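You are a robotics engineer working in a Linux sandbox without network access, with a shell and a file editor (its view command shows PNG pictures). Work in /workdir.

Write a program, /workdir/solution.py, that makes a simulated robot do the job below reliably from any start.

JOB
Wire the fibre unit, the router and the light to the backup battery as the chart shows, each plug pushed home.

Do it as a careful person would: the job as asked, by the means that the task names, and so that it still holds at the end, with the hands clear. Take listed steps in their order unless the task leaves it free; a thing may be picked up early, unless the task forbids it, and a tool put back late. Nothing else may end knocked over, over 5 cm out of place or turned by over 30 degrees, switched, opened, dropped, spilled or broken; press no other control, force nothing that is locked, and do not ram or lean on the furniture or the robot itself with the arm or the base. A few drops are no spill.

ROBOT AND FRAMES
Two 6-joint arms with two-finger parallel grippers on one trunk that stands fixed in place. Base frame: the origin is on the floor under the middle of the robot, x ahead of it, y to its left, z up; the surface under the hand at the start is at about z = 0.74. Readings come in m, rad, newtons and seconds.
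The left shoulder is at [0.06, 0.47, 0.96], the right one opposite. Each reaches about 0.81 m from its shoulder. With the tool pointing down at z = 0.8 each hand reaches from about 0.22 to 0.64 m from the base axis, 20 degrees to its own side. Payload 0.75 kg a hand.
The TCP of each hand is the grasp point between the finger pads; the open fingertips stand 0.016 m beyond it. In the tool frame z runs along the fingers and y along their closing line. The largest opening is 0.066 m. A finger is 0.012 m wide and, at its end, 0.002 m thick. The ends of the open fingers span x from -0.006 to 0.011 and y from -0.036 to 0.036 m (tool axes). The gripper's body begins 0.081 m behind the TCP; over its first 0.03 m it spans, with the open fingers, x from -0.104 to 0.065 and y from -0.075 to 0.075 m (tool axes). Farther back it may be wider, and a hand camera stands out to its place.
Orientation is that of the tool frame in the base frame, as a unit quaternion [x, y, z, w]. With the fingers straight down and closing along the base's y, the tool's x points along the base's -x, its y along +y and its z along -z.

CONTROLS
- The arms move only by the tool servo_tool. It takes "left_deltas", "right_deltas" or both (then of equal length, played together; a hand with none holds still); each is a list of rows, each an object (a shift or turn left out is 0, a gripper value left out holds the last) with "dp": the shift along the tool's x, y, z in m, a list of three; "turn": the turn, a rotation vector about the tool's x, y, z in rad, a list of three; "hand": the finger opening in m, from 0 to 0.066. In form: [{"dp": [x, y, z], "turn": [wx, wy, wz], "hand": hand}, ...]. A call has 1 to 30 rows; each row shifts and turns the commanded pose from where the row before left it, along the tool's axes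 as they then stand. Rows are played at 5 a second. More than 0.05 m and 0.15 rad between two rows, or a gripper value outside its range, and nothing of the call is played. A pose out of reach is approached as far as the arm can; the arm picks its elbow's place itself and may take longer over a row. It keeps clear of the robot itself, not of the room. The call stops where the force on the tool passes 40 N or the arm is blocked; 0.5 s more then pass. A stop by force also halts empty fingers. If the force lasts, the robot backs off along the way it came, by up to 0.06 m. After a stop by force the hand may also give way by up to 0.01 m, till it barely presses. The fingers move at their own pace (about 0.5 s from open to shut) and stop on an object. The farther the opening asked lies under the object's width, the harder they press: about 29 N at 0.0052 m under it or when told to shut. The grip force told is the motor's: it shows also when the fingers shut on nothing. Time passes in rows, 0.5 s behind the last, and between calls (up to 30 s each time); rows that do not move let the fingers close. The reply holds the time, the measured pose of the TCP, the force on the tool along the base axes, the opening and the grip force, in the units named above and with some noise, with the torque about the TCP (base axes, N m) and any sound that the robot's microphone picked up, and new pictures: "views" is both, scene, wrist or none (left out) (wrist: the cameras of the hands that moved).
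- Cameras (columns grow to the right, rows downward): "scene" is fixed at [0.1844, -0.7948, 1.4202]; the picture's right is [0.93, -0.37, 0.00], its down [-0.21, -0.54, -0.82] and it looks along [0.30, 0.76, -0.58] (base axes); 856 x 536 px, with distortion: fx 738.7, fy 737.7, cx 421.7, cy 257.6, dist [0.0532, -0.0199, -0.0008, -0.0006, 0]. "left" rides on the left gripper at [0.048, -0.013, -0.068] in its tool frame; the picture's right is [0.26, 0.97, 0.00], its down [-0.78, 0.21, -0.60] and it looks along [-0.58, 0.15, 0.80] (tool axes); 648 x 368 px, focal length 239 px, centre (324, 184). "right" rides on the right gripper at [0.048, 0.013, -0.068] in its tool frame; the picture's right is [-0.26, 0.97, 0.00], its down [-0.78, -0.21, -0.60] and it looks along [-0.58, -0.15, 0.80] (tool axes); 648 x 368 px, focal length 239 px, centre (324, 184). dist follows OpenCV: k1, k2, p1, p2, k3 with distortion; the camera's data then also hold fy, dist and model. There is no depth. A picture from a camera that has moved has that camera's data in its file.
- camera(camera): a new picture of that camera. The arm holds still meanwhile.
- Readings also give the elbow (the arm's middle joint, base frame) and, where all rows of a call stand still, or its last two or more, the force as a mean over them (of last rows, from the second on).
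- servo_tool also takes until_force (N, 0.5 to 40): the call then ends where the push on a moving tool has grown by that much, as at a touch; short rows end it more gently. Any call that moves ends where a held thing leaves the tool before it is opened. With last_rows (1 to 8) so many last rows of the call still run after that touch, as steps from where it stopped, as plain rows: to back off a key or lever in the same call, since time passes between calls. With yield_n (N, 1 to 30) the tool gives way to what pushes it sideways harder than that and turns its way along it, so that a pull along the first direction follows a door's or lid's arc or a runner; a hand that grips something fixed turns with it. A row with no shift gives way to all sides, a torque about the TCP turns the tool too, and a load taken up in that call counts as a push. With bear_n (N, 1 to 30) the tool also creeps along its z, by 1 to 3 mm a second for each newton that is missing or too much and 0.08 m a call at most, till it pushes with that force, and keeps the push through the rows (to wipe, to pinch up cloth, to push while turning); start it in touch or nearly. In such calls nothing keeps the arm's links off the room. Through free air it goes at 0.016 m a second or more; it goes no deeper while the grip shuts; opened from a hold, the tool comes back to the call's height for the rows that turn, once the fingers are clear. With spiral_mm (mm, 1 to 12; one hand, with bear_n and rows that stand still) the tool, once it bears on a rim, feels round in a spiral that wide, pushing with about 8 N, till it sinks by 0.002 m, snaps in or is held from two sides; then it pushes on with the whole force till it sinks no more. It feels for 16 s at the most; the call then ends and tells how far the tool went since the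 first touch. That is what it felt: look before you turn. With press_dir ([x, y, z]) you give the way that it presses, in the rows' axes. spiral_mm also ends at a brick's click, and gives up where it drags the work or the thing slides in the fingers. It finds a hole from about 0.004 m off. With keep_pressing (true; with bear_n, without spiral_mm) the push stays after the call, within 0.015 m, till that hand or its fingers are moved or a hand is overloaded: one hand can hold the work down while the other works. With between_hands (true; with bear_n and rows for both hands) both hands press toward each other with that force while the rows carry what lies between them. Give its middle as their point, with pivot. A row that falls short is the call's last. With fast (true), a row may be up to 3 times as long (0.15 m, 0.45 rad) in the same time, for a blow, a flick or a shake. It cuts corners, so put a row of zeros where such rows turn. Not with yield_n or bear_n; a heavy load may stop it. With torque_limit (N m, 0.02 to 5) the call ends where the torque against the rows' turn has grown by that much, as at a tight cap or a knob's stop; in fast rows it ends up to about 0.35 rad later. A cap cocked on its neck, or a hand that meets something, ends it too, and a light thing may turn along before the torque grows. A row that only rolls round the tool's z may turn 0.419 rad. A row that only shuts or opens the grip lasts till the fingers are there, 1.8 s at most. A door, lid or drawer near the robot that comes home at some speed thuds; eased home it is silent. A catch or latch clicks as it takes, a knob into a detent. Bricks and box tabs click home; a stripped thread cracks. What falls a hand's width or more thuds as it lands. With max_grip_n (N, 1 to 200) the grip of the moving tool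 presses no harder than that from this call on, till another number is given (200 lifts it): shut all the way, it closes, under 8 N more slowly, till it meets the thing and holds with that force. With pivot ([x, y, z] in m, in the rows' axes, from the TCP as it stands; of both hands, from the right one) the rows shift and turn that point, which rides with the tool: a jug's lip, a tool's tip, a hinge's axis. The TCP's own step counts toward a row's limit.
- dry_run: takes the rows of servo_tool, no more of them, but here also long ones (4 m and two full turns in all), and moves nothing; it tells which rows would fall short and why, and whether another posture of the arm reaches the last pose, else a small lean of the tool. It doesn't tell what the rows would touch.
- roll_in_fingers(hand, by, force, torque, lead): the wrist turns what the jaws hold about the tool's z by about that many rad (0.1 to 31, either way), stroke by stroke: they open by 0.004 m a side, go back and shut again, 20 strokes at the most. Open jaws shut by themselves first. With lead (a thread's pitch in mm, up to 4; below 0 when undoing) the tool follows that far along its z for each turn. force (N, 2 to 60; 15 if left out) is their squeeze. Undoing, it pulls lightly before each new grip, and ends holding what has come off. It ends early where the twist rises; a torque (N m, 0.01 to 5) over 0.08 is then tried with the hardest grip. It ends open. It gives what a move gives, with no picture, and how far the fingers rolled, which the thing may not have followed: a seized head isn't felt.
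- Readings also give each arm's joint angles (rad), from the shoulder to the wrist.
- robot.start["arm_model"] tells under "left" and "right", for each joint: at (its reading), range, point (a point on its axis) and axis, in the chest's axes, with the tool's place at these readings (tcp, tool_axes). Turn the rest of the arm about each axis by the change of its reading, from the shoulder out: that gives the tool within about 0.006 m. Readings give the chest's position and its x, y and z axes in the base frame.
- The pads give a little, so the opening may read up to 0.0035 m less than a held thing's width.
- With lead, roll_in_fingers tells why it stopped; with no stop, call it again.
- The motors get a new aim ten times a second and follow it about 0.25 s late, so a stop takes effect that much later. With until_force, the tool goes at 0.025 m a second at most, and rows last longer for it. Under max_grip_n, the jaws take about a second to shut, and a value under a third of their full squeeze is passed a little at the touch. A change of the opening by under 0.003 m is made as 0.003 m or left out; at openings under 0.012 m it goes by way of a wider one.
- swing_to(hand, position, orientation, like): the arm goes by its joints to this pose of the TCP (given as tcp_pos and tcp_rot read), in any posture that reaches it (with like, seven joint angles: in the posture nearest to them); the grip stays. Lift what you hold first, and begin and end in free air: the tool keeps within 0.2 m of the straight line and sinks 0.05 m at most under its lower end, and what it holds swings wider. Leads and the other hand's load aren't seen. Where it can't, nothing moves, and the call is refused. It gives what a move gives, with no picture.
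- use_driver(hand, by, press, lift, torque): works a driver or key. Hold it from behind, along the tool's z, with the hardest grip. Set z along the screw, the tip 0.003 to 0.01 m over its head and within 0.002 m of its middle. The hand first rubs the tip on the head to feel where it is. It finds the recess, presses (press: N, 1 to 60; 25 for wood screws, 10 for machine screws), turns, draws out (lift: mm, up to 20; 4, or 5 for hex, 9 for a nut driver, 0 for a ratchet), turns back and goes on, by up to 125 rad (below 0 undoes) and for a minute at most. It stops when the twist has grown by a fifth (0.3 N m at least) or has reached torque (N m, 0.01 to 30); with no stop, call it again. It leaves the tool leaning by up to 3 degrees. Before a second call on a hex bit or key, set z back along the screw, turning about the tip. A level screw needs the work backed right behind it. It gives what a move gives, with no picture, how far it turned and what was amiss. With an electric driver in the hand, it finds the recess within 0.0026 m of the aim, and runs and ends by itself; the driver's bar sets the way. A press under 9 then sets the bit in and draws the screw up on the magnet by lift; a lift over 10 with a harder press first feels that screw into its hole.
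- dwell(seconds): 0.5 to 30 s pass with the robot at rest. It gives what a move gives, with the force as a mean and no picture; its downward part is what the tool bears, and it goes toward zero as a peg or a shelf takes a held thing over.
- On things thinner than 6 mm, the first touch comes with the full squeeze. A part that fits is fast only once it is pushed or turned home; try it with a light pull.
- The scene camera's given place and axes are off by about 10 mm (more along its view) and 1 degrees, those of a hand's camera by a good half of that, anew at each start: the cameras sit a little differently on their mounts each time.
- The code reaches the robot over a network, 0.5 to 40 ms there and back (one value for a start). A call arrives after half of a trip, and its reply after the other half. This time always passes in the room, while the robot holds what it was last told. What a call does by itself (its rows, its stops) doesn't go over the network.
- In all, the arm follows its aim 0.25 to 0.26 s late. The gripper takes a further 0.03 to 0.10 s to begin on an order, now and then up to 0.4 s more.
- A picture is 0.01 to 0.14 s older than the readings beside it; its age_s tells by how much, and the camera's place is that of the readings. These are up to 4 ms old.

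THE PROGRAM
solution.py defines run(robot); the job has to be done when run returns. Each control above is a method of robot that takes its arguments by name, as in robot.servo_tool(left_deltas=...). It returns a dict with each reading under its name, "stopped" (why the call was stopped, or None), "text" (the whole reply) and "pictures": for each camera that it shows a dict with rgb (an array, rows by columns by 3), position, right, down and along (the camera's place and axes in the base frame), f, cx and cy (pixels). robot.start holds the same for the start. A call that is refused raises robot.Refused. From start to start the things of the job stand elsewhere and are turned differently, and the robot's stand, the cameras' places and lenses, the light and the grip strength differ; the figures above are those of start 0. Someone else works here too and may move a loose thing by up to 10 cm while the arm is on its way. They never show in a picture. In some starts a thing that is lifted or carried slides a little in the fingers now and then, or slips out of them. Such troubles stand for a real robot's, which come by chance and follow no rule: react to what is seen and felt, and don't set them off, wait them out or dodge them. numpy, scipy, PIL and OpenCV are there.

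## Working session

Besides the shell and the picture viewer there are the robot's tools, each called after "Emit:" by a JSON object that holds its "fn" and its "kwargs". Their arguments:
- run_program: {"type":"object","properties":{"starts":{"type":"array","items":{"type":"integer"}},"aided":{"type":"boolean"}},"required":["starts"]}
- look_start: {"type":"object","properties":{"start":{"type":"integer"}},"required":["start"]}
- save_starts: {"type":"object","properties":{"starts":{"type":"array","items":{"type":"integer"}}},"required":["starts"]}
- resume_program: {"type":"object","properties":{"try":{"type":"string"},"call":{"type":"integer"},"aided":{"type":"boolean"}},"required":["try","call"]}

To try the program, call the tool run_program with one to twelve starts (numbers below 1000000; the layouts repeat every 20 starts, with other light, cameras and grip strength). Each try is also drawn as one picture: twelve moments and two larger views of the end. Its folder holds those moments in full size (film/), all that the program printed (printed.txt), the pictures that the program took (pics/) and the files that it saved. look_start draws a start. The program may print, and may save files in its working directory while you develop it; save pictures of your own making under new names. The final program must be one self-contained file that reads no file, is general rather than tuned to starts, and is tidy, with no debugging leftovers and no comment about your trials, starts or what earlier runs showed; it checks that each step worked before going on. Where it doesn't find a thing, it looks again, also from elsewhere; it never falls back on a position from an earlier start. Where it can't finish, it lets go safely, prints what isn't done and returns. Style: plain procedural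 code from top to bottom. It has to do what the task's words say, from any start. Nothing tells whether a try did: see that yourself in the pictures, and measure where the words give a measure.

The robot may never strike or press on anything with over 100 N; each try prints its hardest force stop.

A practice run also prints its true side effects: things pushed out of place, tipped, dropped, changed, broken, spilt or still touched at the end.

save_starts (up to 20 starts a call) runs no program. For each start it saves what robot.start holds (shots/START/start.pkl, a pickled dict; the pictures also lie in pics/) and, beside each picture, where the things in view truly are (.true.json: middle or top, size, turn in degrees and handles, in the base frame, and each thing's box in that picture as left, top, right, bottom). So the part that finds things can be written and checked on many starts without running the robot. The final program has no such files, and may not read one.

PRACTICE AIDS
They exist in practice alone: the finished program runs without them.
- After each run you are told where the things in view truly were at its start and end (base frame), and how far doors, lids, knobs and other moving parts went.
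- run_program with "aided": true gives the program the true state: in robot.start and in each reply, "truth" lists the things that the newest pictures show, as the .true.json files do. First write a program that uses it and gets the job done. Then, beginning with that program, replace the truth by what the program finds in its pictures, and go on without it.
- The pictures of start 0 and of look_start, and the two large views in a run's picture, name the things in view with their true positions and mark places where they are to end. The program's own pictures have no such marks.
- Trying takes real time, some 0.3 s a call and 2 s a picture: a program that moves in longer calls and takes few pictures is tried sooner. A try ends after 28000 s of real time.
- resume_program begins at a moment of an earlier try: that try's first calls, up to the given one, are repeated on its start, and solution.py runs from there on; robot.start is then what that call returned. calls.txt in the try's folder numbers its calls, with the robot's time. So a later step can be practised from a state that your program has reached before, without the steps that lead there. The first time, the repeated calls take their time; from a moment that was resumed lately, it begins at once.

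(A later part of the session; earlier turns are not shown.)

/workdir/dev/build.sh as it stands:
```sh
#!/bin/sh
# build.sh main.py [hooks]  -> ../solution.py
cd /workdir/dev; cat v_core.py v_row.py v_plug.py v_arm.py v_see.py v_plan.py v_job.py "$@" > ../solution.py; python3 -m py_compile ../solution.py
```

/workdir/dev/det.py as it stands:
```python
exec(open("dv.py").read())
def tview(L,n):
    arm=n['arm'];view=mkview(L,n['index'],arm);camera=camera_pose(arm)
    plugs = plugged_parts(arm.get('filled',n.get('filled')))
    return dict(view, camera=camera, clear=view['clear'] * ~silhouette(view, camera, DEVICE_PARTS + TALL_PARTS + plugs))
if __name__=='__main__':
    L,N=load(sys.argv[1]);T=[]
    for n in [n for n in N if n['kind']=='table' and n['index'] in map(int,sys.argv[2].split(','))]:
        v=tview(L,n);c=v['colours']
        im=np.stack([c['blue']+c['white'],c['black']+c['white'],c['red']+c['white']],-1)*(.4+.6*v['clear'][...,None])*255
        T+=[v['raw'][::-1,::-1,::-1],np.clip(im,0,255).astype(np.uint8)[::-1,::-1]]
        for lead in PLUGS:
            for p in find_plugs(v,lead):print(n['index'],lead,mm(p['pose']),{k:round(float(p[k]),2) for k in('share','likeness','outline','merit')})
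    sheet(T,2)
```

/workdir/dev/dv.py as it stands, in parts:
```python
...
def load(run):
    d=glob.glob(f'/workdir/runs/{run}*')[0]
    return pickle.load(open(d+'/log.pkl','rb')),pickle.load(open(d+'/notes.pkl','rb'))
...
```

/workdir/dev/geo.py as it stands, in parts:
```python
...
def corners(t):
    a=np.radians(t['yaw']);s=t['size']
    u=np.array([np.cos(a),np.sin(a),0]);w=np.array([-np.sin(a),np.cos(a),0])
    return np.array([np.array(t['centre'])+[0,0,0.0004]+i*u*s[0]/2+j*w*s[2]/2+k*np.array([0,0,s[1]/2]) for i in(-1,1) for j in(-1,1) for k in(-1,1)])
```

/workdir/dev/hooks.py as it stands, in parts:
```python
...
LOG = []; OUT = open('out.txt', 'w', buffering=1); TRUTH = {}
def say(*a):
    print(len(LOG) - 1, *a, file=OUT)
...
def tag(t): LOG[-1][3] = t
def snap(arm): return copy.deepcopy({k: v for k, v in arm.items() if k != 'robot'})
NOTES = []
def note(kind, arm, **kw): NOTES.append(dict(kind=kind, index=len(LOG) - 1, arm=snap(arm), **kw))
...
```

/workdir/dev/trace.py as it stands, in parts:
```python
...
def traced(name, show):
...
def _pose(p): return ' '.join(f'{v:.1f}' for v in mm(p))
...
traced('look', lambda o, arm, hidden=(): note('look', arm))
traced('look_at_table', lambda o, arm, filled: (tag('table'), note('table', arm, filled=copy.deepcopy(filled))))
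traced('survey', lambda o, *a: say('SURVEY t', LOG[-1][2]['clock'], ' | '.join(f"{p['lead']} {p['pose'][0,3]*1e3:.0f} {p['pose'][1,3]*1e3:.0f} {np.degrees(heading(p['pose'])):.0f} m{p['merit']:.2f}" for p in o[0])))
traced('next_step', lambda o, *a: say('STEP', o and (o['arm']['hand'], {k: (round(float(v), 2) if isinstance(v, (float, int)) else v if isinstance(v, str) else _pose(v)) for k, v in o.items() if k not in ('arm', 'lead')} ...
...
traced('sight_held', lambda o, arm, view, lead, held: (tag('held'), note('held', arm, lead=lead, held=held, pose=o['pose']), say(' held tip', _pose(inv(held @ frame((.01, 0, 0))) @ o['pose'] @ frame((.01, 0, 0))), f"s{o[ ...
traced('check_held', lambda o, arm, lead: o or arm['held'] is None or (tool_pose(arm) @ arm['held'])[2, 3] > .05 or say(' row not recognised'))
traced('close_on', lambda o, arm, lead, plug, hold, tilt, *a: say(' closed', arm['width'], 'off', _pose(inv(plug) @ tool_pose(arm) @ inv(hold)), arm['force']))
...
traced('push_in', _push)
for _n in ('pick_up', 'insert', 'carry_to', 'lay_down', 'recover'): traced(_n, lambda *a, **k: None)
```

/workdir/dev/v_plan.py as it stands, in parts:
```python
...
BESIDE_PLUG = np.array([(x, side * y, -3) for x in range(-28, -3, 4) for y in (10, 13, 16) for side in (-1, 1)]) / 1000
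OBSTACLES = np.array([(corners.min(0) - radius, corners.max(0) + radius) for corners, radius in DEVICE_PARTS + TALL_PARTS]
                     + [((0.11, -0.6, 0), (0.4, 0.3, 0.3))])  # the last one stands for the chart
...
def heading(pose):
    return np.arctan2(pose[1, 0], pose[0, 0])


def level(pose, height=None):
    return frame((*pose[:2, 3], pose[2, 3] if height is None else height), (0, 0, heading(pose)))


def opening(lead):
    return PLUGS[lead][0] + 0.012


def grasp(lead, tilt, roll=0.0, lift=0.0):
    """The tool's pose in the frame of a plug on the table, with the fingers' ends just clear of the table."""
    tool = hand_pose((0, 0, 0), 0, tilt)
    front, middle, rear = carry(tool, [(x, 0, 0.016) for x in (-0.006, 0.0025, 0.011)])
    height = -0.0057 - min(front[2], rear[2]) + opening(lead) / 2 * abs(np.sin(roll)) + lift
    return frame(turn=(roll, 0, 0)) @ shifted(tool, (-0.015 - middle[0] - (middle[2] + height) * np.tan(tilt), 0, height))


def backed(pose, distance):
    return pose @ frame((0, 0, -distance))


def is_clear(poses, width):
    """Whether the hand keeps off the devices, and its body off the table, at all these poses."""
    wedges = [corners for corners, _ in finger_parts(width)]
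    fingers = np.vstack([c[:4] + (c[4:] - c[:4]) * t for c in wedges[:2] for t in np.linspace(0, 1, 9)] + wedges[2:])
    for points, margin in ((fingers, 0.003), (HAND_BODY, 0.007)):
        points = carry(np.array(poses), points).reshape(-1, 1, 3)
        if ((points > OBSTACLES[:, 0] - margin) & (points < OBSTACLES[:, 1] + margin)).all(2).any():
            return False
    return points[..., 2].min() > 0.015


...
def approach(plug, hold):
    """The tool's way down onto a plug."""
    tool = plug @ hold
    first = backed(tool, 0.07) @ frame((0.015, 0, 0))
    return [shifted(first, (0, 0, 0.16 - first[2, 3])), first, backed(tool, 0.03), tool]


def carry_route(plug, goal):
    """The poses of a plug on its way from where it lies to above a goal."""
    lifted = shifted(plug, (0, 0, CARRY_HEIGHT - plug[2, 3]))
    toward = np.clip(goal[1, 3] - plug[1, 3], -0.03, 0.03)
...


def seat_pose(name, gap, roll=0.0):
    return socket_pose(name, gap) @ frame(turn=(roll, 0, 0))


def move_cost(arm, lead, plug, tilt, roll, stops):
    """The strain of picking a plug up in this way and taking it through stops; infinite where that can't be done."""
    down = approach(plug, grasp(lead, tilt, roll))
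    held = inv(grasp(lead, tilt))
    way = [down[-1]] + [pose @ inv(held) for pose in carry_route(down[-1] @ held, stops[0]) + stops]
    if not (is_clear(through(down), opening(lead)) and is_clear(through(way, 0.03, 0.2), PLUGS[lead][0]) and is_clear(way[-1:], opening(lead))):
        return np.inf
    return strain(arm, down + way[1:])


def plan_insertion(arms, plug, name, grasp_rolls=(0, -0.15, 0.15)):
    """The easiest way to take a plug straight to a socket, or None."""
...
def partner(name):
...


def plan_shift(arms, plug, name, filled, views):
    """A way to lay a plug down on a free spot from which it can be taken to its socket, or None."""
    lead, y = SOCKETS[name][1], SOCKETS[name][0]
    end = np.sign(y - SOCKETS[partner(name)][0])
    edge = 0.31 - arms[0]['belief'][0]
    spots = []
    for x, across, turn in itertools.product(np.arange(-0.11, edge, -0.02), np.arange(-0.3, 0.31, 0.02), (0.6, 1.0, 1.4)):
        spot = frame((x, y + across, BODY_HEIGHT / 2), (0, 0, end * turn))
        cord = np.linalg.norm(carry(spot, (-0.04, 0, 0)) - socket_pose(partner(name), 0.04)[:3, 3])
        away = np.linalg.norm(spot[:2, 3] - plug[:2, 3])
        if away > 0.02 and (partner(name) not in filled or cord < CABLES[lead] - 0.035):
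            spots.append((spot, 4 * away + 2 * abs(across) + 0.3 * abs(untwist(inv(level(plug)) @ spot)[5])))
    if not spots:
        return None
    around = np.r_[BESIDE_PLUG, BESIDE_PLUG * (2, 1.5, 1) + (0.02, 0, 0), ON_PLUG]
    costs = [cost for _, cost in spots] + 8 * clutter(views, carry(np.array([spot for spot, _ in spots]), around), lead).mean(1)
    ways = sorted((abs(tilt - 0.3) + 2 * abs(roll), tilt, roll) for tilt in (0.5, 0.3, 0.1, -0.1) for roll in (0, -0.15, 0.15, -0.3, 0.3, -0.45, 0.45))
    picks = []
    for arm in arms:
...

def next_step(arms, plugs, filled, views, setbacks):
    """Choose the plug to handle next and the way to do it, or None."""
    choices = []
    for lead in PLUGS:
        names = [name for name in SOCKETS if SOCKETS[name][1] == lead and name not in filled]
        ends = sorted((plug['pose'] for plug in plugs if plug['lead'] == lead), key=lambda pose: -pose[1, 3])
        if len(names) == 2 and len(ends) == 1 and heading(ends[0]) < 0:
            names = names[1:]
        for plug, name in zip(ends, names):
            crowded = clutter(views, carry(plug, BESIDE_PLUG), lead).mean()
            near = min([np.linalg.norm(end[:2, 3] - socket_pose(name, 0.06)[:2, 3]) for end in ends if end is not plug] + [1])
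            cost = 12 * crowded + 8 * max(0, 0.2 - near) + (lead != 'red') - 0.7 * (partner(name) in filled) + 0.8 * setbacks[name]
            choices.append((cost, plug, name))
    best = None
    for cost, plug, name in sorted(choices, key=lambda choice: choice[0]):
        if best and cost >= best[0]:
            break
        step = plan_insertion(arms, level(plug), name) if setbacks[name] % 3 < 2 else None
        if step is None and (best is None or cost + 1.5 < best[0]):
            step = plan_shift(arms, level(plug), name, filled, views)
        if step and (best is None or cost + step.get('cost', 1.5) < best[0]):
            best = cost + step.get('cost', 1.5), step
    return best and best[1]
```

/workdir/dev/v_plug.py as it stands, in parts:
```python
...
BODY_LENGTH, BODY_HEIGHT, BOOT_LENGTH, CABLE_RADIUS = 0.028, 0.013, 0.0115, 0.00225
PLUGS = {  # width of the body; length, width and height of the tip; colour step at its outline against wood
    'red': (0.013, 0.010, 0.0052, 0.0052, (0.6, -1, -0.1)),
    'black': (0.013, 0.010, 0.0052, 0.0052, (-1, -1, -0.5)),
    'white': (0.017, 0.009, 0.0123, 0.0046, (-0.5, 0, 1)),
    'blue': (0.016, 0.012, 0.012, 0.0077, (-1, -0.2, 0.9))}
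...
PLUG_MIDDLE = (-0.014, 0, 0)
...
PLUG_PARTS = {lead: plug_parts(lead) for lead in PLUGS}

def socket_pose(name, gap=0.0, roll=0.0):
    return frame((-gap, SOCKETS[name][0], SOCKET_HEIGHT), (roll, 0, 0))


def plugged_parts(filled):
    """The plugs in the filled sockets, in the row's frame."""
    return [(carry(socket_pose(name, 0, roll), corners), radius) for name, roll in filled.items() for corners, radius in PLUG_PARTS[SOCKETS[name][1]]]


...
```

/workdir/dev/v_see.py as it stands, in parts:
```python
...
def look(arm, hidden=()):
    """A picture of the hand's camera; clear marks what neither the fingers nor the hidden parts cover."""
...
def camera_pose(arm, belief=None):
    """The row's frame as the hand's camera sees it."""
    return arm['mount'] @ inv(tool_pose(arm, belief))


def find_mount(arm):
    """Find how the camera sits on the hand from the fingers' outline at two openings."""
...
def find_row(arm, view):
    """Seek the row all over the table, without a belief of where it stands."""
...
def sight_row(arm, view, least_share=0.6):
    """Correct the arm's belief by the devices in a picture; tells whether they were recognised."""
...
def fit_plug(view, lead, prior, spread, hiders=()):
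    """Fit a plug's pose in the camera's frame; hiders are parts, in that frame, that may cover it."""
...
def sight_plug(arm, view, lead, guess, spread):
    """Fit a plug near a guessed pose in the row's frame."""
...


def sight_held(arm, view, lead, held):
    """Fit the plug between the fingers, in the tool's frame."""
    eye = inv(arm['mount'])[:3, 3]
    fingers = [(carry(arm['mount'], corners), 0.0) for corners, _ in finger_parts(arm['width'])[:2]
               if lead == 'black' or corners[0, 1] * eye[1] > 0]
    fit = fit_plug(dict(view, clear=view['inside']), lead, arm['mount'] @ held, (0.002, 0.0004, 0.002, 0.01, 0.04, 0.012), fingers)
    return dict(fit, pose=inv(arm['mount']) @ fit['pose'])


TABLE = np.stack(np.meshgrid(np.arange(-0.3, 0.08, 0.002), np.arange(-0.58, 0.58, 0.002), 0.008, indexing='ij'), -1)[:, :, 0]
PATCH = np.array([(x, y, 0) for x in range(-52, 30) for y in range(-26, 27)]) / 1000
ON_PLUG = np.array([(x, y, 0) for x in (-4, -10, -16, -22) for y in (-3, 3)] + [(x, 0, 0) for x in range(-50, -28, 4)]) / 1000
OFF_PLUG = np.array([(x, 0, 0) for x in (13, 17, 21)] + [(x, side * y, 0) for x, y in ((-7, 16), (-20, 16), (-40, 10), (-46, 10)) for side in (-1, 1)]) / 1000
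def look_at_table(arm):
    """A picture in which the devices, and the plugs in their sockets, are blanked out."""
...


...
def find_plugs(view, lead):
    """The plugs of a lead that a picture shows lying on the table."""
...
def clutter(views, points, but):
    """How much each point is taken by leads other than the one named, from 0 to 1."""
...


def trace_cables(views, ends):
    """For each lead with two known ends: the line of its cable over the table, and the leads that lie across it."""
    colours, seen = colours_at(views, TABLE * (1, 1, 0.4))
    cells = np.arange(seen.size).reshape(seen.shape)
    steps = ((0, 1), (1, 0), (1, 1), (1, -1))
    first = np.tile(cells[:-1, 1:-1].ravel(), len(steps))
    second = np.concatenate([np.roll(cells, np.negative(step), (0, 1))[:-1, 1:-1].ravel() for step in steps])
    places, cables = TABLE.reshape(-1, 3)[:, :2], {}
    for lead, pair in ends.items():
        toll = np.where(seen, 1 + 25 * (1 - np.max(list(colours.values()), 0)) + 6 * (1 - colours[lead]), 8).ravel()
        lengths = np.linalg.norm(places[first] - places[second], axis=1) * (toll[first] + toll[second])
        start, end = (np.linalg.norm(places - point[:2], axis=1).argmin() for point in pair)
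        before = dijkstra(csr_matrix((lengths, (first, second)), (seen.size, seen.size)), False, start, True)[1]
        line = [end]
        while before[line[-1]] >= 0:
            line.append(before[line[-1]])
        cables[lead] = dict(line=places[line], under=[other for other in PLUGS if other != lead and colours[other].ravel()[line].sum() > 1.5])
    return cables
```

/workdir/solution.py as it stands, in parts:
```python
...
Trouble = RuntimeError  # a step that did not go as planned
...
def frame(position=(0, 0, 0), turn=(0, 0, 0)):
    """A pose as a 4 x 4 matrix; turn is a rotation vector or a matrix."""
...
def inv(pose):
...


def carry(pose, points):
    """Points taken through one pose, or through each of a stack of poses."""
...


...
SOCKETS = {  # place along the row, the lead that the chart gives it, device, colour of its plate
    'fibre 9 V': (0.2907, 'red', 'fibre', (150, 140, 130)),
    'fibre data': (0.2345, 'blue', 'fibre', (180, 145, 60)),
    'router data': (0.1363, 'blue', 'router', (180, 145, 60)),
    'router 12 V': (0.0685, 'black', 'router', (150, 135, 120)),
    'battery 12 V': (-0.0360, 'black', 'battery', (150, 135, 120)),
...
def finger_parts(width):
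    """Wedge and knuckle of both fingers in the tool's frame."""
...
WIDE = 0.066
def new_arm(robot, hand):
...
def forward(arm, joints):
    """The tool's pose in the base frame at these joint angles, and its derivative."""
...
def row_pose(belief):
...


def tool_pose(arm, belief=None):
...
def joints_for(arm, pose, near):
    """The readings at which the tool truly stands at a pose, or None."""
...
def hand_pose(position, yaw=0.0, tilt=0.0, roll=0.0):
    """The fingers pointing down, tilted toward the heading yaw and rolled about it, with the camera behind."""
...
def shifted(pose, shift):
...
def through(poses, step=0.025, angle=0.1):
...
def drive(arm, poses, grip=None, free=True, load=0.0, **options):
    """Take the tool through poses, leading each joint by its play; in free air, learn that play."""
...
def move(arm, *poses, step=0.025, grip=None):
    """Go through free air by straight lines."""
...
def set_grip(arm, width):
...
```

View /workdir/tmp/a.png

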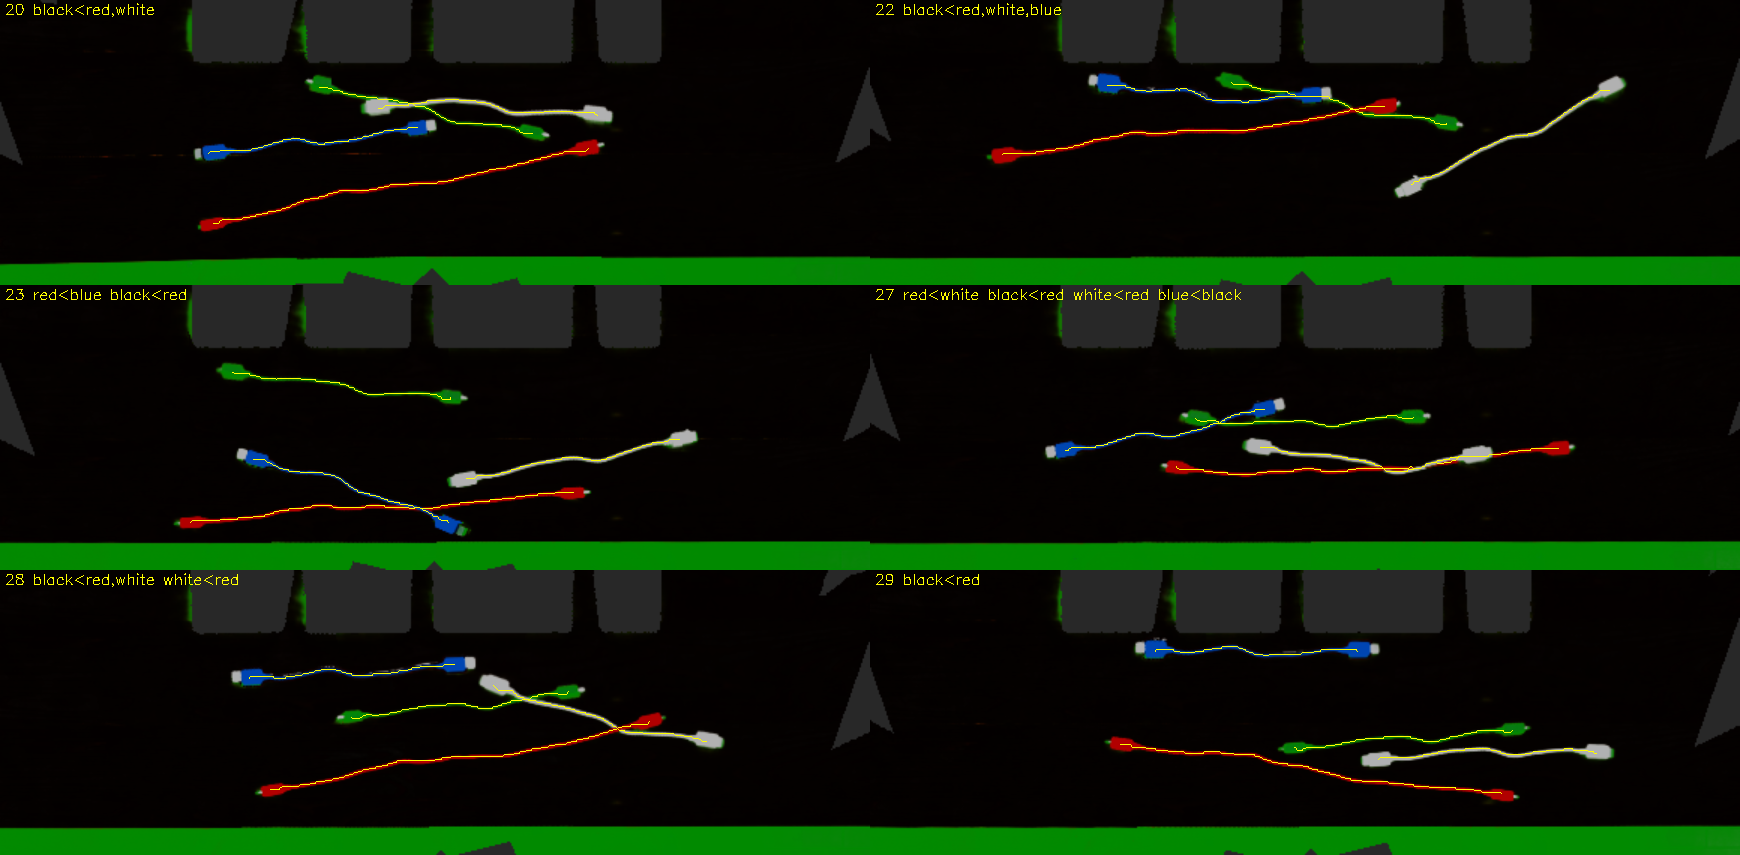

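```bash
cd /workdir/dev; sed -i "s/colours\[other\].ravel()\[line\].sum() > 1.5\])/colours[other].ravel()[line].max() > 0.7])/" v_see.py
python3 - <<'E'
s=open('v_see.py').read()
i=s.index("def sight_held");j=s.index("TABLE = ")
s=s[:i]+'''def sight_held(arm, view, lead, held):
    """Fit the plug between the fingers, in the tool's frame; if it isn't found as it was, it may have slid."""
    eye = inv(arm['mount'])[:3, 3]
    fingers = [(carry(arm['mount'], corners), 0.0) for corners, _ in finger_parts(arm['width'])[:2]
               if lead == 'black' or corners[0, 1] * eye[1] > 0]
    still, slid = (fit_plug(dict(view, clear=view['inside']), lead, arm['mount'] @ held, spread, fingers)
                   for spread in ((0.002, 0.0004, 0.002, 0.01, 0.04, 0.012), (0.005, 0.0004, 0.005, 0.015, 0.2, 0.02)))
    fit = slid if slid['share'] + slid['likeness'] > still['share'] + still['likeness'] + 0.15 else still
    return dict(fit, pose=inv(arm['mount']) @ fit['pose'])


'''+s[j:]
open('v_see.py','w').write(s)

s=open('v_plan.py').read()
s=s.replace('''def is_clear(poses, width):
    """Whether the hand keeps off the devices, and its body off the table, at all these poses."""
''','''def is_clear(arm, poses, width):
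    """Whether the hand keeps off the devices and the plugs in them, and its body off the table, at all these poses."""
    plugs = [carry(socket_pose(name), ((-0.04, -0.008, -0.007), (0, 0.008, 0.007))) for name in arm['filled']]
    obstacles = np.array([*OBSTACLES, *plugs])
''').replace("(points > OBSTACLES[:, 0] - margin) & (points < OBSTACLES[:, 1] + margin)","(points > obstacles[:, 0] - margin) & (points < obstacles[:, 1] + margin)")
s=s.replace("is_clear(through","is_clear(arm, through").replace("is_clear(way","is_clear(arm, way")
i=s.index("def seat_pose");j=s.index("def move_cost");s=s[:i]+s[j:]
s=s.replace("seat_pose(","socket_pose(")
s=s.replace("def plan_shift(arms, plug, name, filled, views):","def plan_shift(arms, plug, name, views):").replace("partner(name) not in filled or","partner(name) not in arms[0]['filled'] or")
s=s.replace("edge = 0.31 - arms[0]['belief'][0]\n    ","").replace("np.arange(-0.11, edge, -0.02)","np.arange(-0.11, -0.2, -0.02)")
i=s.index("def next_step")
s=s[:i]+'''def tangling(name, loose, cables):
    """How much the leads would tangle if this socket got its plug now."""
    y, lead = SOCKETS[name][:2]
    way = np.linspace(carry(loose[name], PLUG_MIDDLE)[:2], (-0.06, y), 100)
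    above = [cables[other]['line'] for other in cables if lead in cables and other in cables[lead]['under']]
    cost = 3 * sum(np.linalg.norm(line[:, None] - way, axis=2).min() < 0.004 for line in above)  # it would wrap round these
    for other, plug in loose.items():
        goal, other_lead = SOCKETS[other][:2]
        if other_lead != lead and min(plug[1, 3], goal) - 0.03 < y < max(plug[1, 3], goal) + 0.03:  # that one would wrap round it
            line = cables[other_lead]['line'] if other_lead in cables else plug[None, :2, 3]
            cost += 25 * (0.16 + line[np.abs(line[:, 1] - y) < 0.035, 0].max(initial=-0.16))
    return cost


def next_step(arms, plugs, views, setbacks):
    """Choose the plug to handle next and the way to do it, or None."""
    filled, loose, ends = arms[0]['filled'], {}, {}
    for lead in PLUGS:
        names = [name for name in SOCKETS if SOCKETS[name][1] == lead]
        found = sorted((plug['pose'] for plug in plugs if plug['lead'] == lead), key=lambda pose: -pose[1, 3])
        empty = [name for name in names if name not in filled]
        loose.update(zip(empty[len(empty) > len(found) > 0 and heading(found[0]) < 0:], found))
        pair = [carry(loose.get(name, socket_pose(name, 0.03)), PLUG_MIDDLE) for name in names if name in loose or name in filled]
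        if len(pair) == 2:
            ends[lead] = pair
    cables = trace_cables(views, ends)
    costs = {}
    for name, plug in loose.items():
        crowded = clutter(views, carry(plug, BESIDE_PLUG), SOCKETS[name][1]).mean()
        fold = np.linalg.norm(loose[partner(name)][:2, 3] - socket_pose(name, 0.06)[:2, 3]) if partner(name) in loose else 1
        costs[name] = tangling(name, loose, cables) + 8 * crowded + 8 * max(0, 0.2 - fold) - 0.4 * (partner(name) in filled) + 0.8 * setbacks[name]
    best, least = None, np.inf
    for name in sorted(costs, key=costs.get):
        step = plan_insertion(arms, level(loose[name]), name) if costs[name] < least and setbacks[name] % 3 < 2 else None
        if step is None and costs[name] + 0.6 < least:
            step = plan_shift(arms, level(loose[name]), name, views)
        if step and costs[name] + 0.4 * step.get('cost', 1.5) < least:
            best, least = step, costs[name] + 0.4 * step.get('cost', 1.5)
    return best
'''
open('v_plan.py','w').write(s)
s=open('v_plug.py').read()
s=s.replace("""    return [(carry(socket_pose(name, 0, roll), corners), radius) for name, roll in filled.items() for corners, radius in PLUG_PARTS[SOCKETS[name][1]]]""",
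"""    return [(carry(socket_pose(name, 0, step['seat_roll']), corners), radius)
            for name, step in filled.items() for corners, radius in PLUG_PARTS[step['lead']]]""")
open('v_plug.py','w').write(s)
E
cat > v_job.py <<'E'


# ---------------------------------------------------------------- the work
# Stands are poses of the left hand in the row's frame (x, y, z, heading, tilt); the right hand mirrors them.
PARKED = (-0.2, 0.42, 0.2, 0.0, 0.0)
SURVEYS = ((-0.21, 0.2, 0.17, -0.25, -0.3), (-0.18, 0.04, 0.17, 0.0, 0.0), (-0.06, 0.32, 0.23, -0.25, -0.3))
OTHER_SURVEYS = ((-0.12, 0.4, 0.17, 0.0, -0.2), (-0.13, 0.25, 0.15, 1.2, 0.0), (-0.13, 0.2, 0.15, -1.2, 0.0),
                 (-0.12, 0.08, 0.14, 0.0, 0.25), (-0.2, 0.0, 0.14, 0.0, 0.1), (-0.22, 0.3, 0.15, 0.0, -0.1))
BEARINGS = ((-0.13, 0.22, 0.11, -0.3, 0.4), (-0.13, 0.12, 0.1, 0.7, 0.35), (-0.13, 0.09, 0.11, -0.9, 0.3))
AIMS = np.array([(0, 0), (0, -1.6), (0, 1.6), (1.6, 0), (-1.6, 0), (0, -3), (0, 3)]) / 1000  # where a hole is sought
SNAGGED = 22  # N; a carried lead that pulls harder than this is caught on something
HOME = 0.002  # a plug that stands out farther than this is not home


def stand(arm, x, y, z, yaw, tilt):
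    return hand_pose((x, y * arm['side'], z), yaw * arm['side'], tilt)


def travel(arm, pose, grip=None):
    """Go to a pose above everything, turning the hand by way of straight ahead."""
    here = tool_pose(arm)
    way = [shifted(here, (0, 0, 0.155 - here[2, 3]))] if here[2, 3] < 0.125 else []
    if abs(heading(here @ frame(turn=(0, 0, np.pi))) - heading(pose @ frame(turn=(0, 0, np.pi)))) > 2:
        way.append(hand_pose((*(here[:2, 3] + pose[:2, 3]) / 2, 0.17), 0, 0.2))
    move(arm, *way, pose, step=0.03, grip=grip)


def park(arm):
    travel(arm, stand(arm, *PARKED), WIDE)


def get_bearings(arm):
    """Find the camera's mount, the row of devices and the errors of the joints."""
    for x, y, z, tilt in ((-0.24, 0.2, 0.19, -0.2), (-0.21, 0.35, 0.16, -0.3), (-0.22, 0.1, 0.14, -0.3)):
        travel(arm, stand(arm, x, y, z, 0, tilt))
        if find_mount(arm):
            break
    for place in ((0.36, 0.12, 0.92), (0.33, 0.05, 0.96), (0.38, 0.22, 0.95), (0.36, 0.1, 0.9)):
        travel(arm, inv(row_pose(arm['belief'])) @ stand(arm, *place, 0, 0.35), WIDE)
        if find_row(arm, look(arm)):
            recognised = 0
            for pose in BEARINGS:
                move(arm, stand(arm, *pose))
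                recognised += sight_row(arm, look(arm), 0.8)
            if recognised > 1:
                return
    raise Trouble('the devices were not found')


def survey(arms, stands):
    """Pictures of the table from above, each with the loose plugs that it shows."""
    leads = {SOCKETS[name][1] for name in SOCKETS if name not in arms[0]['filled']}
    views = []
    for arm in arms:
        for pose in (stand(arm, *place) for place in stands):
            if joints_for(arm, pose, arm['at']) is not None:
                travel(arm, pose, WIDE)
                view = look_at_table(arm)
                views.append(dict(view, plugs=[plug for lead in leads for plug in find_plugs(view, lead)]))
        park(arm)
    return views


def loose_plugs(views, filled):
    """The best sighting of each plug that is not yet in a socket."""
    plugs = []
    for plug in sorted((plug for view in views for plug in view['plugs']), key=lambda plug: -plug['merit']):
        same = [other for other in plugs if other['lead'] == plug['lead']]
        wanted = sum(SOCKETS[name][1] == plug['lead'] and name not in filled for name in SOCKETS)
        if len(same) < wanted and all(np.linalg.norm(carry(plug['pose'], PLUG_MIDDLE) - carry(other['pose'], PLUG_MIDDLE)) > 0.04 for other in same):
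            plugs.append(plug)
    return plugs


def choose_step(arms, setbacks):
    """Look over the table, from more sides if need be, and choose what to do next."""
    filled = arms[0]['filled']
    views = survey(arms, SURVEYS)
    plugs = loose_plugs(views, filled)
    step = next_step(arms, [plug for plug in plugs if plug['merit'] > 0.6], views, setbacks)
    if step is None or setbacks[step['socket']] > 1:
        views += survey(arms, OTHER_SURVEYS)
        step = next_step(arms, loose_plugs(views, filled), views, setbacks)
    return step


def close_on(arm, lead, plug, tilt):
    """Close the fingers on a plug and make sure that they hold it and nothing else."""
    set_grip(arm, 0.0)
    if abs(arm['width'] - PLUGS[lead][0] + 0.001) > 0.002:
        raise Trouble(f'the fingers did not close on the {lead} plug')
    seen = inv(tool_pose(arm)) @ plug
    arm['held'] = frame((seen[0, 3], 0, seen[2, 3]), inv(grasp(lead, tilt))[:3, :3])


def pick_up(arm, step):
    lead, plug = step['lead'], step['plug']
    hold = grasp(lead, step['tilt'], step['roll'])
    above, first = approach(plug, hold)[:2]
    travel(arm, above, opening(lead))
    move(arm, first)
    fit = sight_plug(arm, look_at_table(arm), lead, plug, (0.005, 0.005, 0.002, 0.05, 0.05, 0.08))
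    for distance, spread in ((0.03, (0.003, 0.003, 0.003, 0.05, 0.05, 0.05)), (0.016, (0.002, 0.002, 0.002, 0.05, 0.05, 0.03)), (0, None)):
        if fit['likeness'] < 0.4 or fit['share'] < 0.5:
            raise Trouble(f'the {lead} plug is no longer where it was seen')
        plug = level(fit['pose'])
        if not is_clear(arm, [backed(plug @ hold, distance), plug @ hold], opening(lead) - 0.004):
            raise Trouble(f'the {lead} plug lies too near the devices')
        if distance:
            move(arm, backed(plug @ hold, distance), step=0.012)
            view = dict(look(arm), camera=camera_pose(arm))
            fit = sight_plug(arm, view, lead, plug, spread)
    if clutter([view], carry(plug, UNDER_FINGERS + np.sign(UNDER_FINGERS) * (0, PLUGS[lead][0] / 2, 0)), lead).round().mean() > 0.03:
        hold = grasp(lead, step['tilt'], step['roll'], np.clip(0.011 - plug[2, 3], 0, 2 * CABLE_RADIUS))  # stay above the other cable
    move(arm, backed(plug @ hold, 0.01), step=0.005)
    drive(arm, through([tool_pose(arm), plug @ hold], 0.004), free=False)
    if tool_pose(arm)[2, 3] > (plug @ hold)[2, 3] + 0.004:
        raise Trouble(f'something lies in the way beside the {lead} plug')
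    close_on(arm, lead, plug, step['tilt'])


def check_held(arm, lead):
    """Look at the plug in the fingers, which may have slid, and at the devices."""
    parts = [(carry(arm['held'], corners), radius + 0.001) for corners, radius in PLUG_PARTS[lead]]
    view = look(arm, parts)
    if arm['width'] < PLUGS[lead][0] - 0.004:
        raise Trouble(f'the {lead} plug slipped out of the fingers')
    fit = sight_held(arm, view, lead, arm['held'])
    if fit['share'] > 0.55:
        arm['held'] = fit['pose']
    sight_row(arm, view)


def carry_to(arm, lead, goal):
    """Take the held plug to above a goal."""
    route = carry_route(tool_pose(arm) @ arm['held'], goal)
    move(arm, route[0] @ inv(arm['held']), step=0.015)
    check_held(arm, lead)
    move(arm, *(pose @ inv(arm['held']) for pose in route[1:]), step=0.02, until_force=SNAGGED)


def lay_down(arm, lead, spot):
    move(arm, shifted(spot, (0, 0, 0.012)) @ inv(arm['held']), step=0.015)
    drive(arm, through([tool_pose(arm), shifted(spot, (0, 0, 0.001)) @ inv(arm['held'])], 0.004), free=False)
    release(arm, lead)


def release(arm, lead):
    set_grip(arm, opening(lead))
    arm['held'] = None
    move(arm, shifted(backed(tool_pose(arm), 0.02), (0, 0, 0.015)), step=0.012)


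def press(arm, goal, force):
    """Aim the held plug at a pose and add a push along its axis that has no sideways part."""
    tool, slope = forward(arm, arm['joints'])
    push, lever = force * tool[:3, :3] @ arm['held'][:3, 0], tool[:3, :3] @ arm['held'][:3, 3]
    return drive(arm, [goal @ inv(arm['held'])], free=False, load=slope.T @ np.r_[push, np.cross(lever, push)])


def has_entered(arm, lead):
    return (tool_pose(arm) @ arm['held'])[0, 3] + PLUGS[lead][1] > 0.004


def push_in(arm, lead, seat):
    """Push the plug on with growing force; tells whether it was heard to snap home."""
    snaps, force, stalls = arm['heard'].count('snap'), 0, 0
    for _ in range(30):
        if stalls > 3 or force > 16 and not has_entered(arm, lead):
            break
        before = inv(seat) @ tool_pose(arm) @ arm['held']
        line = before if has_entered(arm, lead) or force > 4 else frame((before[0, 3], 0, 0))
        reply = press(arm, seat @ line @ frame((0.002, 0, 0), (0, 0.02 * (-1) ** stalls * (stalls > 0), 0)), force)
        gain = (inv(seat) @ tool_pose(arm) @ arm['held'])[0, 3] - before[0, 3]
        if arm['heard'].count('snap') > snaps:
            press(arm, tool_pose(arm) @ arm['held'] @ frame((0.001, 0, 0)), 8)
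            break
        if arm['width'] < PLUGS[lead][0] - 0.004 or before[0, 3] > 0.006:
            break
        if reply['stopped']:
            force, stalls = force - 4, stalls + 1
        elif gain < 0.001 and np.linalg.norm(arm['force']) > 35:
            stalls += 1
        elif gain < 0.001:
            force += 4 if np.linalg.norm(arm['force']) < 30 else 2
    arm['lean'] = np.zeros(6)
    press(arm, tool_pose(arm) @ arm['held'], 0)
    return arm['heard'].count('snap') > snaps


def insert(arm, step):
    """Bring the held plug into its socket and let go; tells whether it snapped home."""
    lead, name = step['lead'], step['socket']
    seat = socket_pose(name, 0, step['seat_roll'])

    def go(gap, across=0.0, up=0.0):
        move(arm, shifted(seat, (-PLUGS[lead][1] - gap, across, up)) @ inv(arm['held']), step=0.01)

    carry_to(arm, lead, socket_pose(name, 0.06, step['seat_roll']))
    go(0.035, up=0.004)
    check_held(arm, lead)
    for across, up in AIMS:
        go(0.016)
        check_held(arm, lead)
        if not is_clear(arm, [shifted(seat, (-0.006, 0, 0)) @ inv(arm['held'])], PLUGS[lead][0]):
            raise Trouble(f'the {lead} plug has slid too far in the fingers')
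        for gap in (0.009, 0.004, 0.001):
            go(gap, across, up)
        snapped = push_in(arm, lead, shifted(seat, (0, across, up)))
        if not snapped:
            check_held(arm, lead)
        if snapped or has_entered(arm, lead):
            release(arm, lead)
            return snapped
        move(arm, tool_pose(arm) @ arm['held'] @ frame((-0.012, 0, 0)) @ inv(arm['held']), step=0.006)
    raise Trouble(f'the {lead} plug did not enter {name}')


def plug_in_socket(arm, step):
    """The pose of the plug in a socket by a close look, or None if none is seen there."""
    seat = socket_pose(step['socket'], 0.001, step['seat_roll'])
    for side in (0, 0.02):
        move(arm, shifted(backed(seat @ grasp(step['lead'], step['tilt']), 0.04), (0, side * arm['side'], 0)), grip=0.045)
        view = look(arm)
        sight_row(arm, view)
        fit = sight_plug(arm, view, step['lead'], seat, (0.004, 0.0007, 0.0007, 0.1, 0.05, 0.04))
        if fit['share'] > 0.6 and fit['likeness'] > 0.15:
            return fit['pose']
    return None


def see_home(arm, step, snapped):
    """Check that a plug is home, and push it again from a new grip if it stands out."""
    lead, name = step['lead'], step['socket']
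    arm['filled'].pop(name, None)
    for _ in range(4):
        plug = plug_in_socket(arm, step)
        if snapped if plug is None else plug[0, 3] > -HOME:
            arm['filled'][name] = step
            return
        if plug is None:
            break
        tool = plug @ frame((-0.002, 0, 0)) @ grasp(lead, step['tilt'])
        move(arm, backed(tool, 0.025), grip=opening(lead))
        move(arm, tool, step=0.006)
        close_on(arm, lead, plug, step['tilt'])
        snapped = push_in(arm, lead, socket_pose(name, 0, step['seat_roll']))
        release(arm, lead)
    raise Trouble(f'the {lead} plug is not home in {name}')


def recover(arm, lead):
    """Lay down whatever the hand holds and rise clear."""
    if arm['held'] is not None and arm['width'] > 0.006:
        plug = tool_pose(arm) @ arm['held']
        back = np.clip(arm['picked_at'] - plug[:3, 3], -0.04, 0.04)
        spot = shifted(level(plug, BODY_HEIGHT / 2), (min(back[0], -0.09 - plug[0, 3]), back[1], 0))
        move(arm, shifted(spot, (0, 0, plug[2, 3])) @ inv(arm['held']), step=0.012)
        lay_down(arm, lead, spot)
    else:
        release(arm, lead)


def attempt(arm, step, action):
    """Do one action with a plug; after a mishap, let go safely. Tells whether it went well."""
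    try:
        action(arm, step)
        return True
    except Trouble as trouble:
        print(trouble)
    try:
        recover(arm, step['lead'])
    except Trouble:
        release(arm, step['lead'])
    return False


def handle(arm, step):
    """Take a loose plug to its socket, or to a better spot on the table."""
    arm['picked_at'] = step['plug'][:3, 3]
    pick_up(arm, step)
    if 'spot' in step:
        carry_to(arm, step['lead'], step['spot'])
        lay_down(arm, step['lead'], step['spot'])
    else:
        see_home(arm, step, insert(arm, step))


def inspect(arms):
    """Look at every filled socket; a plug that has come out counts as loose again."""
    undisturbed = not any('pop' in arm['heard'] for arm in arms)
    for arm in arms:
        arm['heard'] = ''
        steps = [step for step in arm['filled'].values() if step['arm'] is arm]
        for step in sorted(steps, key=lambda step: -arm['side'] * SOCKETS[step['socket']][0]):
            travel(arm, backed(socket_pose(step['socket']) @ grasp(step['lead'], step['tilt']), 0.09))
            attempt(arm, step, lambda arm, step: see_home(arm, step, undisturbed))
        park(arm)


def wire(arms):
    filled, setbacks = arms[0]['filled'], dict.fromkeys(SOCKETS, 0)
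    park(arms[1])
    for arm in arms:
        get_bearings(arm)
        park(arm)
    for _ in range(30):
        step = choose_step(arms, setbacks)
        if step is None:
            raise Trouble('no loose plug was found that a hand can take')
        name = step['socket']
        if not attempt(step['arm'], step, handle) or 'spot' in step and setbacks[name] % 3 == 2:
            setbacks[name] += 1
        park(step['arm'])
        if len(filled) == len(SOCKETS) or any('pop' in arm['heard'] for arm in arms):
            inspect(arms)
        if len(filled) == len(SOCKETS):
            return


def run(robot):
    filled = {}
    arms = [new_arm(robot, hand, filled) for hand in ('left', 'right')]
    try:
        wire(arms)
    except (Trouble, robot.Refused) as trouble:
        print(trouble)
    missing = [name for name in SOCKETS if name not in filled]
    print('Not wired: ' + ', '.join(missing) if missing else 'All eight plugs are home.')
E
sed -i "s/^OBSTACLES = /UNDER_FINGERS = np.array([(x, side * y, -3) for x in range(-25, -4, 2) for y in range(2, 10) for side in (-1, 1)]) \/ 1000  # from the body's side\nOBSTACLES = /" v_plan.py
python3 - <<'E'
s=open('trace.py').read()
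s=s.replace("traced('look_at_table', lambda o, arm, filled: (tag('table'), note('table', arm, filled=copy.deepcopy(filled))))","traced('look_at_table', lambda o, arm: (tag('table'), note('table', arm)))")
s=s.replace("traced('survey', lambda o, *a: say('SURVEY t', LOG[-1][2]['clock'], ' | '.join(f\"{p['lead']} {p['pose'][0,3]*1e3:.0f} {p['pose'][1,3]*1e3:.0f} {np.degrees(heading(p['pose'])):.0f} m{p['merit']:.2f}\" for p in o[0])))",
"traced('loose_plugs', lambda o, *a: say('SURVEY t', LOG[-1][2]['clock'], ' | '.join(f\"{p['lead']} {p['pose'][0,3]*1e3:.0f} {p['pose'][1,3]*1e3:.0f} {np.degrees(heading(p['pose'])):.0f} m{p['merit']:.2f}\" for p in sorted(o, key=lambda p: p['lead']))))\ntraced('trace_cables', lambda o, *a: any(k['under'] for k in o.values()) and say(' cables', {l: k['under'] for l, k in o.items() if k['under']}))")
i=s.index("traced('check_held'");j=s.index("TR = []")
s=s[:i]+"traced('sight_row', lambda o, arm, *a: o or arm['held'] is None or (tool_pose(arm) @ arm['held'])[2, 3] > .05 or say(' row not recognised'))\ntraced('close_on', lambda o, arm, lead, plug, tilt: say(' closed', arm['width'], 'off', _pose(inv(plug) @ tool_pose(arm) @ inv(grasp(lead, tilt))), arm['force']))\n"+s[j:]
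s=s.replace("('pick_up', 'insert', 'carry_to', 'lay_down', 'recover')","('pick_up', 'insert', 'carry_to', 'lay_down', 'recover', 'see_home', 'wire')")
open('trace.py','w').write(s)
s=open('hooks.py').read()
s=s.replace("def snap(arm): return copy.deepcopy({k: v for k, v in arm.items() if k != 'robot'})","def snap(arm): return copy.deepcopy(dict({k: v for k, v in arm.items() if k != 'robot'}, filled={n: {k: v for k, v in st.items() if k != 'arm'} for n, st in arm['filled'].items()}))")
open('hooks.py','w').write(s)
E
./build.sh hooks.py trace.py; python3 -m pyflakes ../solution.py 2>&1 | head
cat > tstep.py <<'E'
exec(open("det.py").read().split("if __name__")[0]);exec(open('v_job.py').read())
import time
for run in sys.argv[1:]:
    L,N=load(run);tb=[n for n in N if n['kind']=='table'][:6];views=[tview(L,dict(n,filled={})) for n in tb]
    arms=[dict(tb[k]['arm'],filled={}) for k in(2,5)]
    for v in views:v['plugs']=[p for l in PLUGS for p in find_plugs(v,l)]
    t=time.time();s=next_step(arms,loose_plugs(views,{}),views,dict.fromkeys(SOCKETS,0))
    print(run,s['arm']['hand'],s['socket'],s['tilt'],'spot' in s,round(time.time()-t,1))
E
python3 tstep.py 010_start2{0,2,7,8}
```

```text
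python3.13: No module named pyflakes
010_start20 left fibre data 0.47 False 0.4
010_start22 left fibre data 0.37 False 0.4
010_start27 left fibre data 0.47 False 0.4
010_start28 left fibre 9 V 0.37 False 0.4
```

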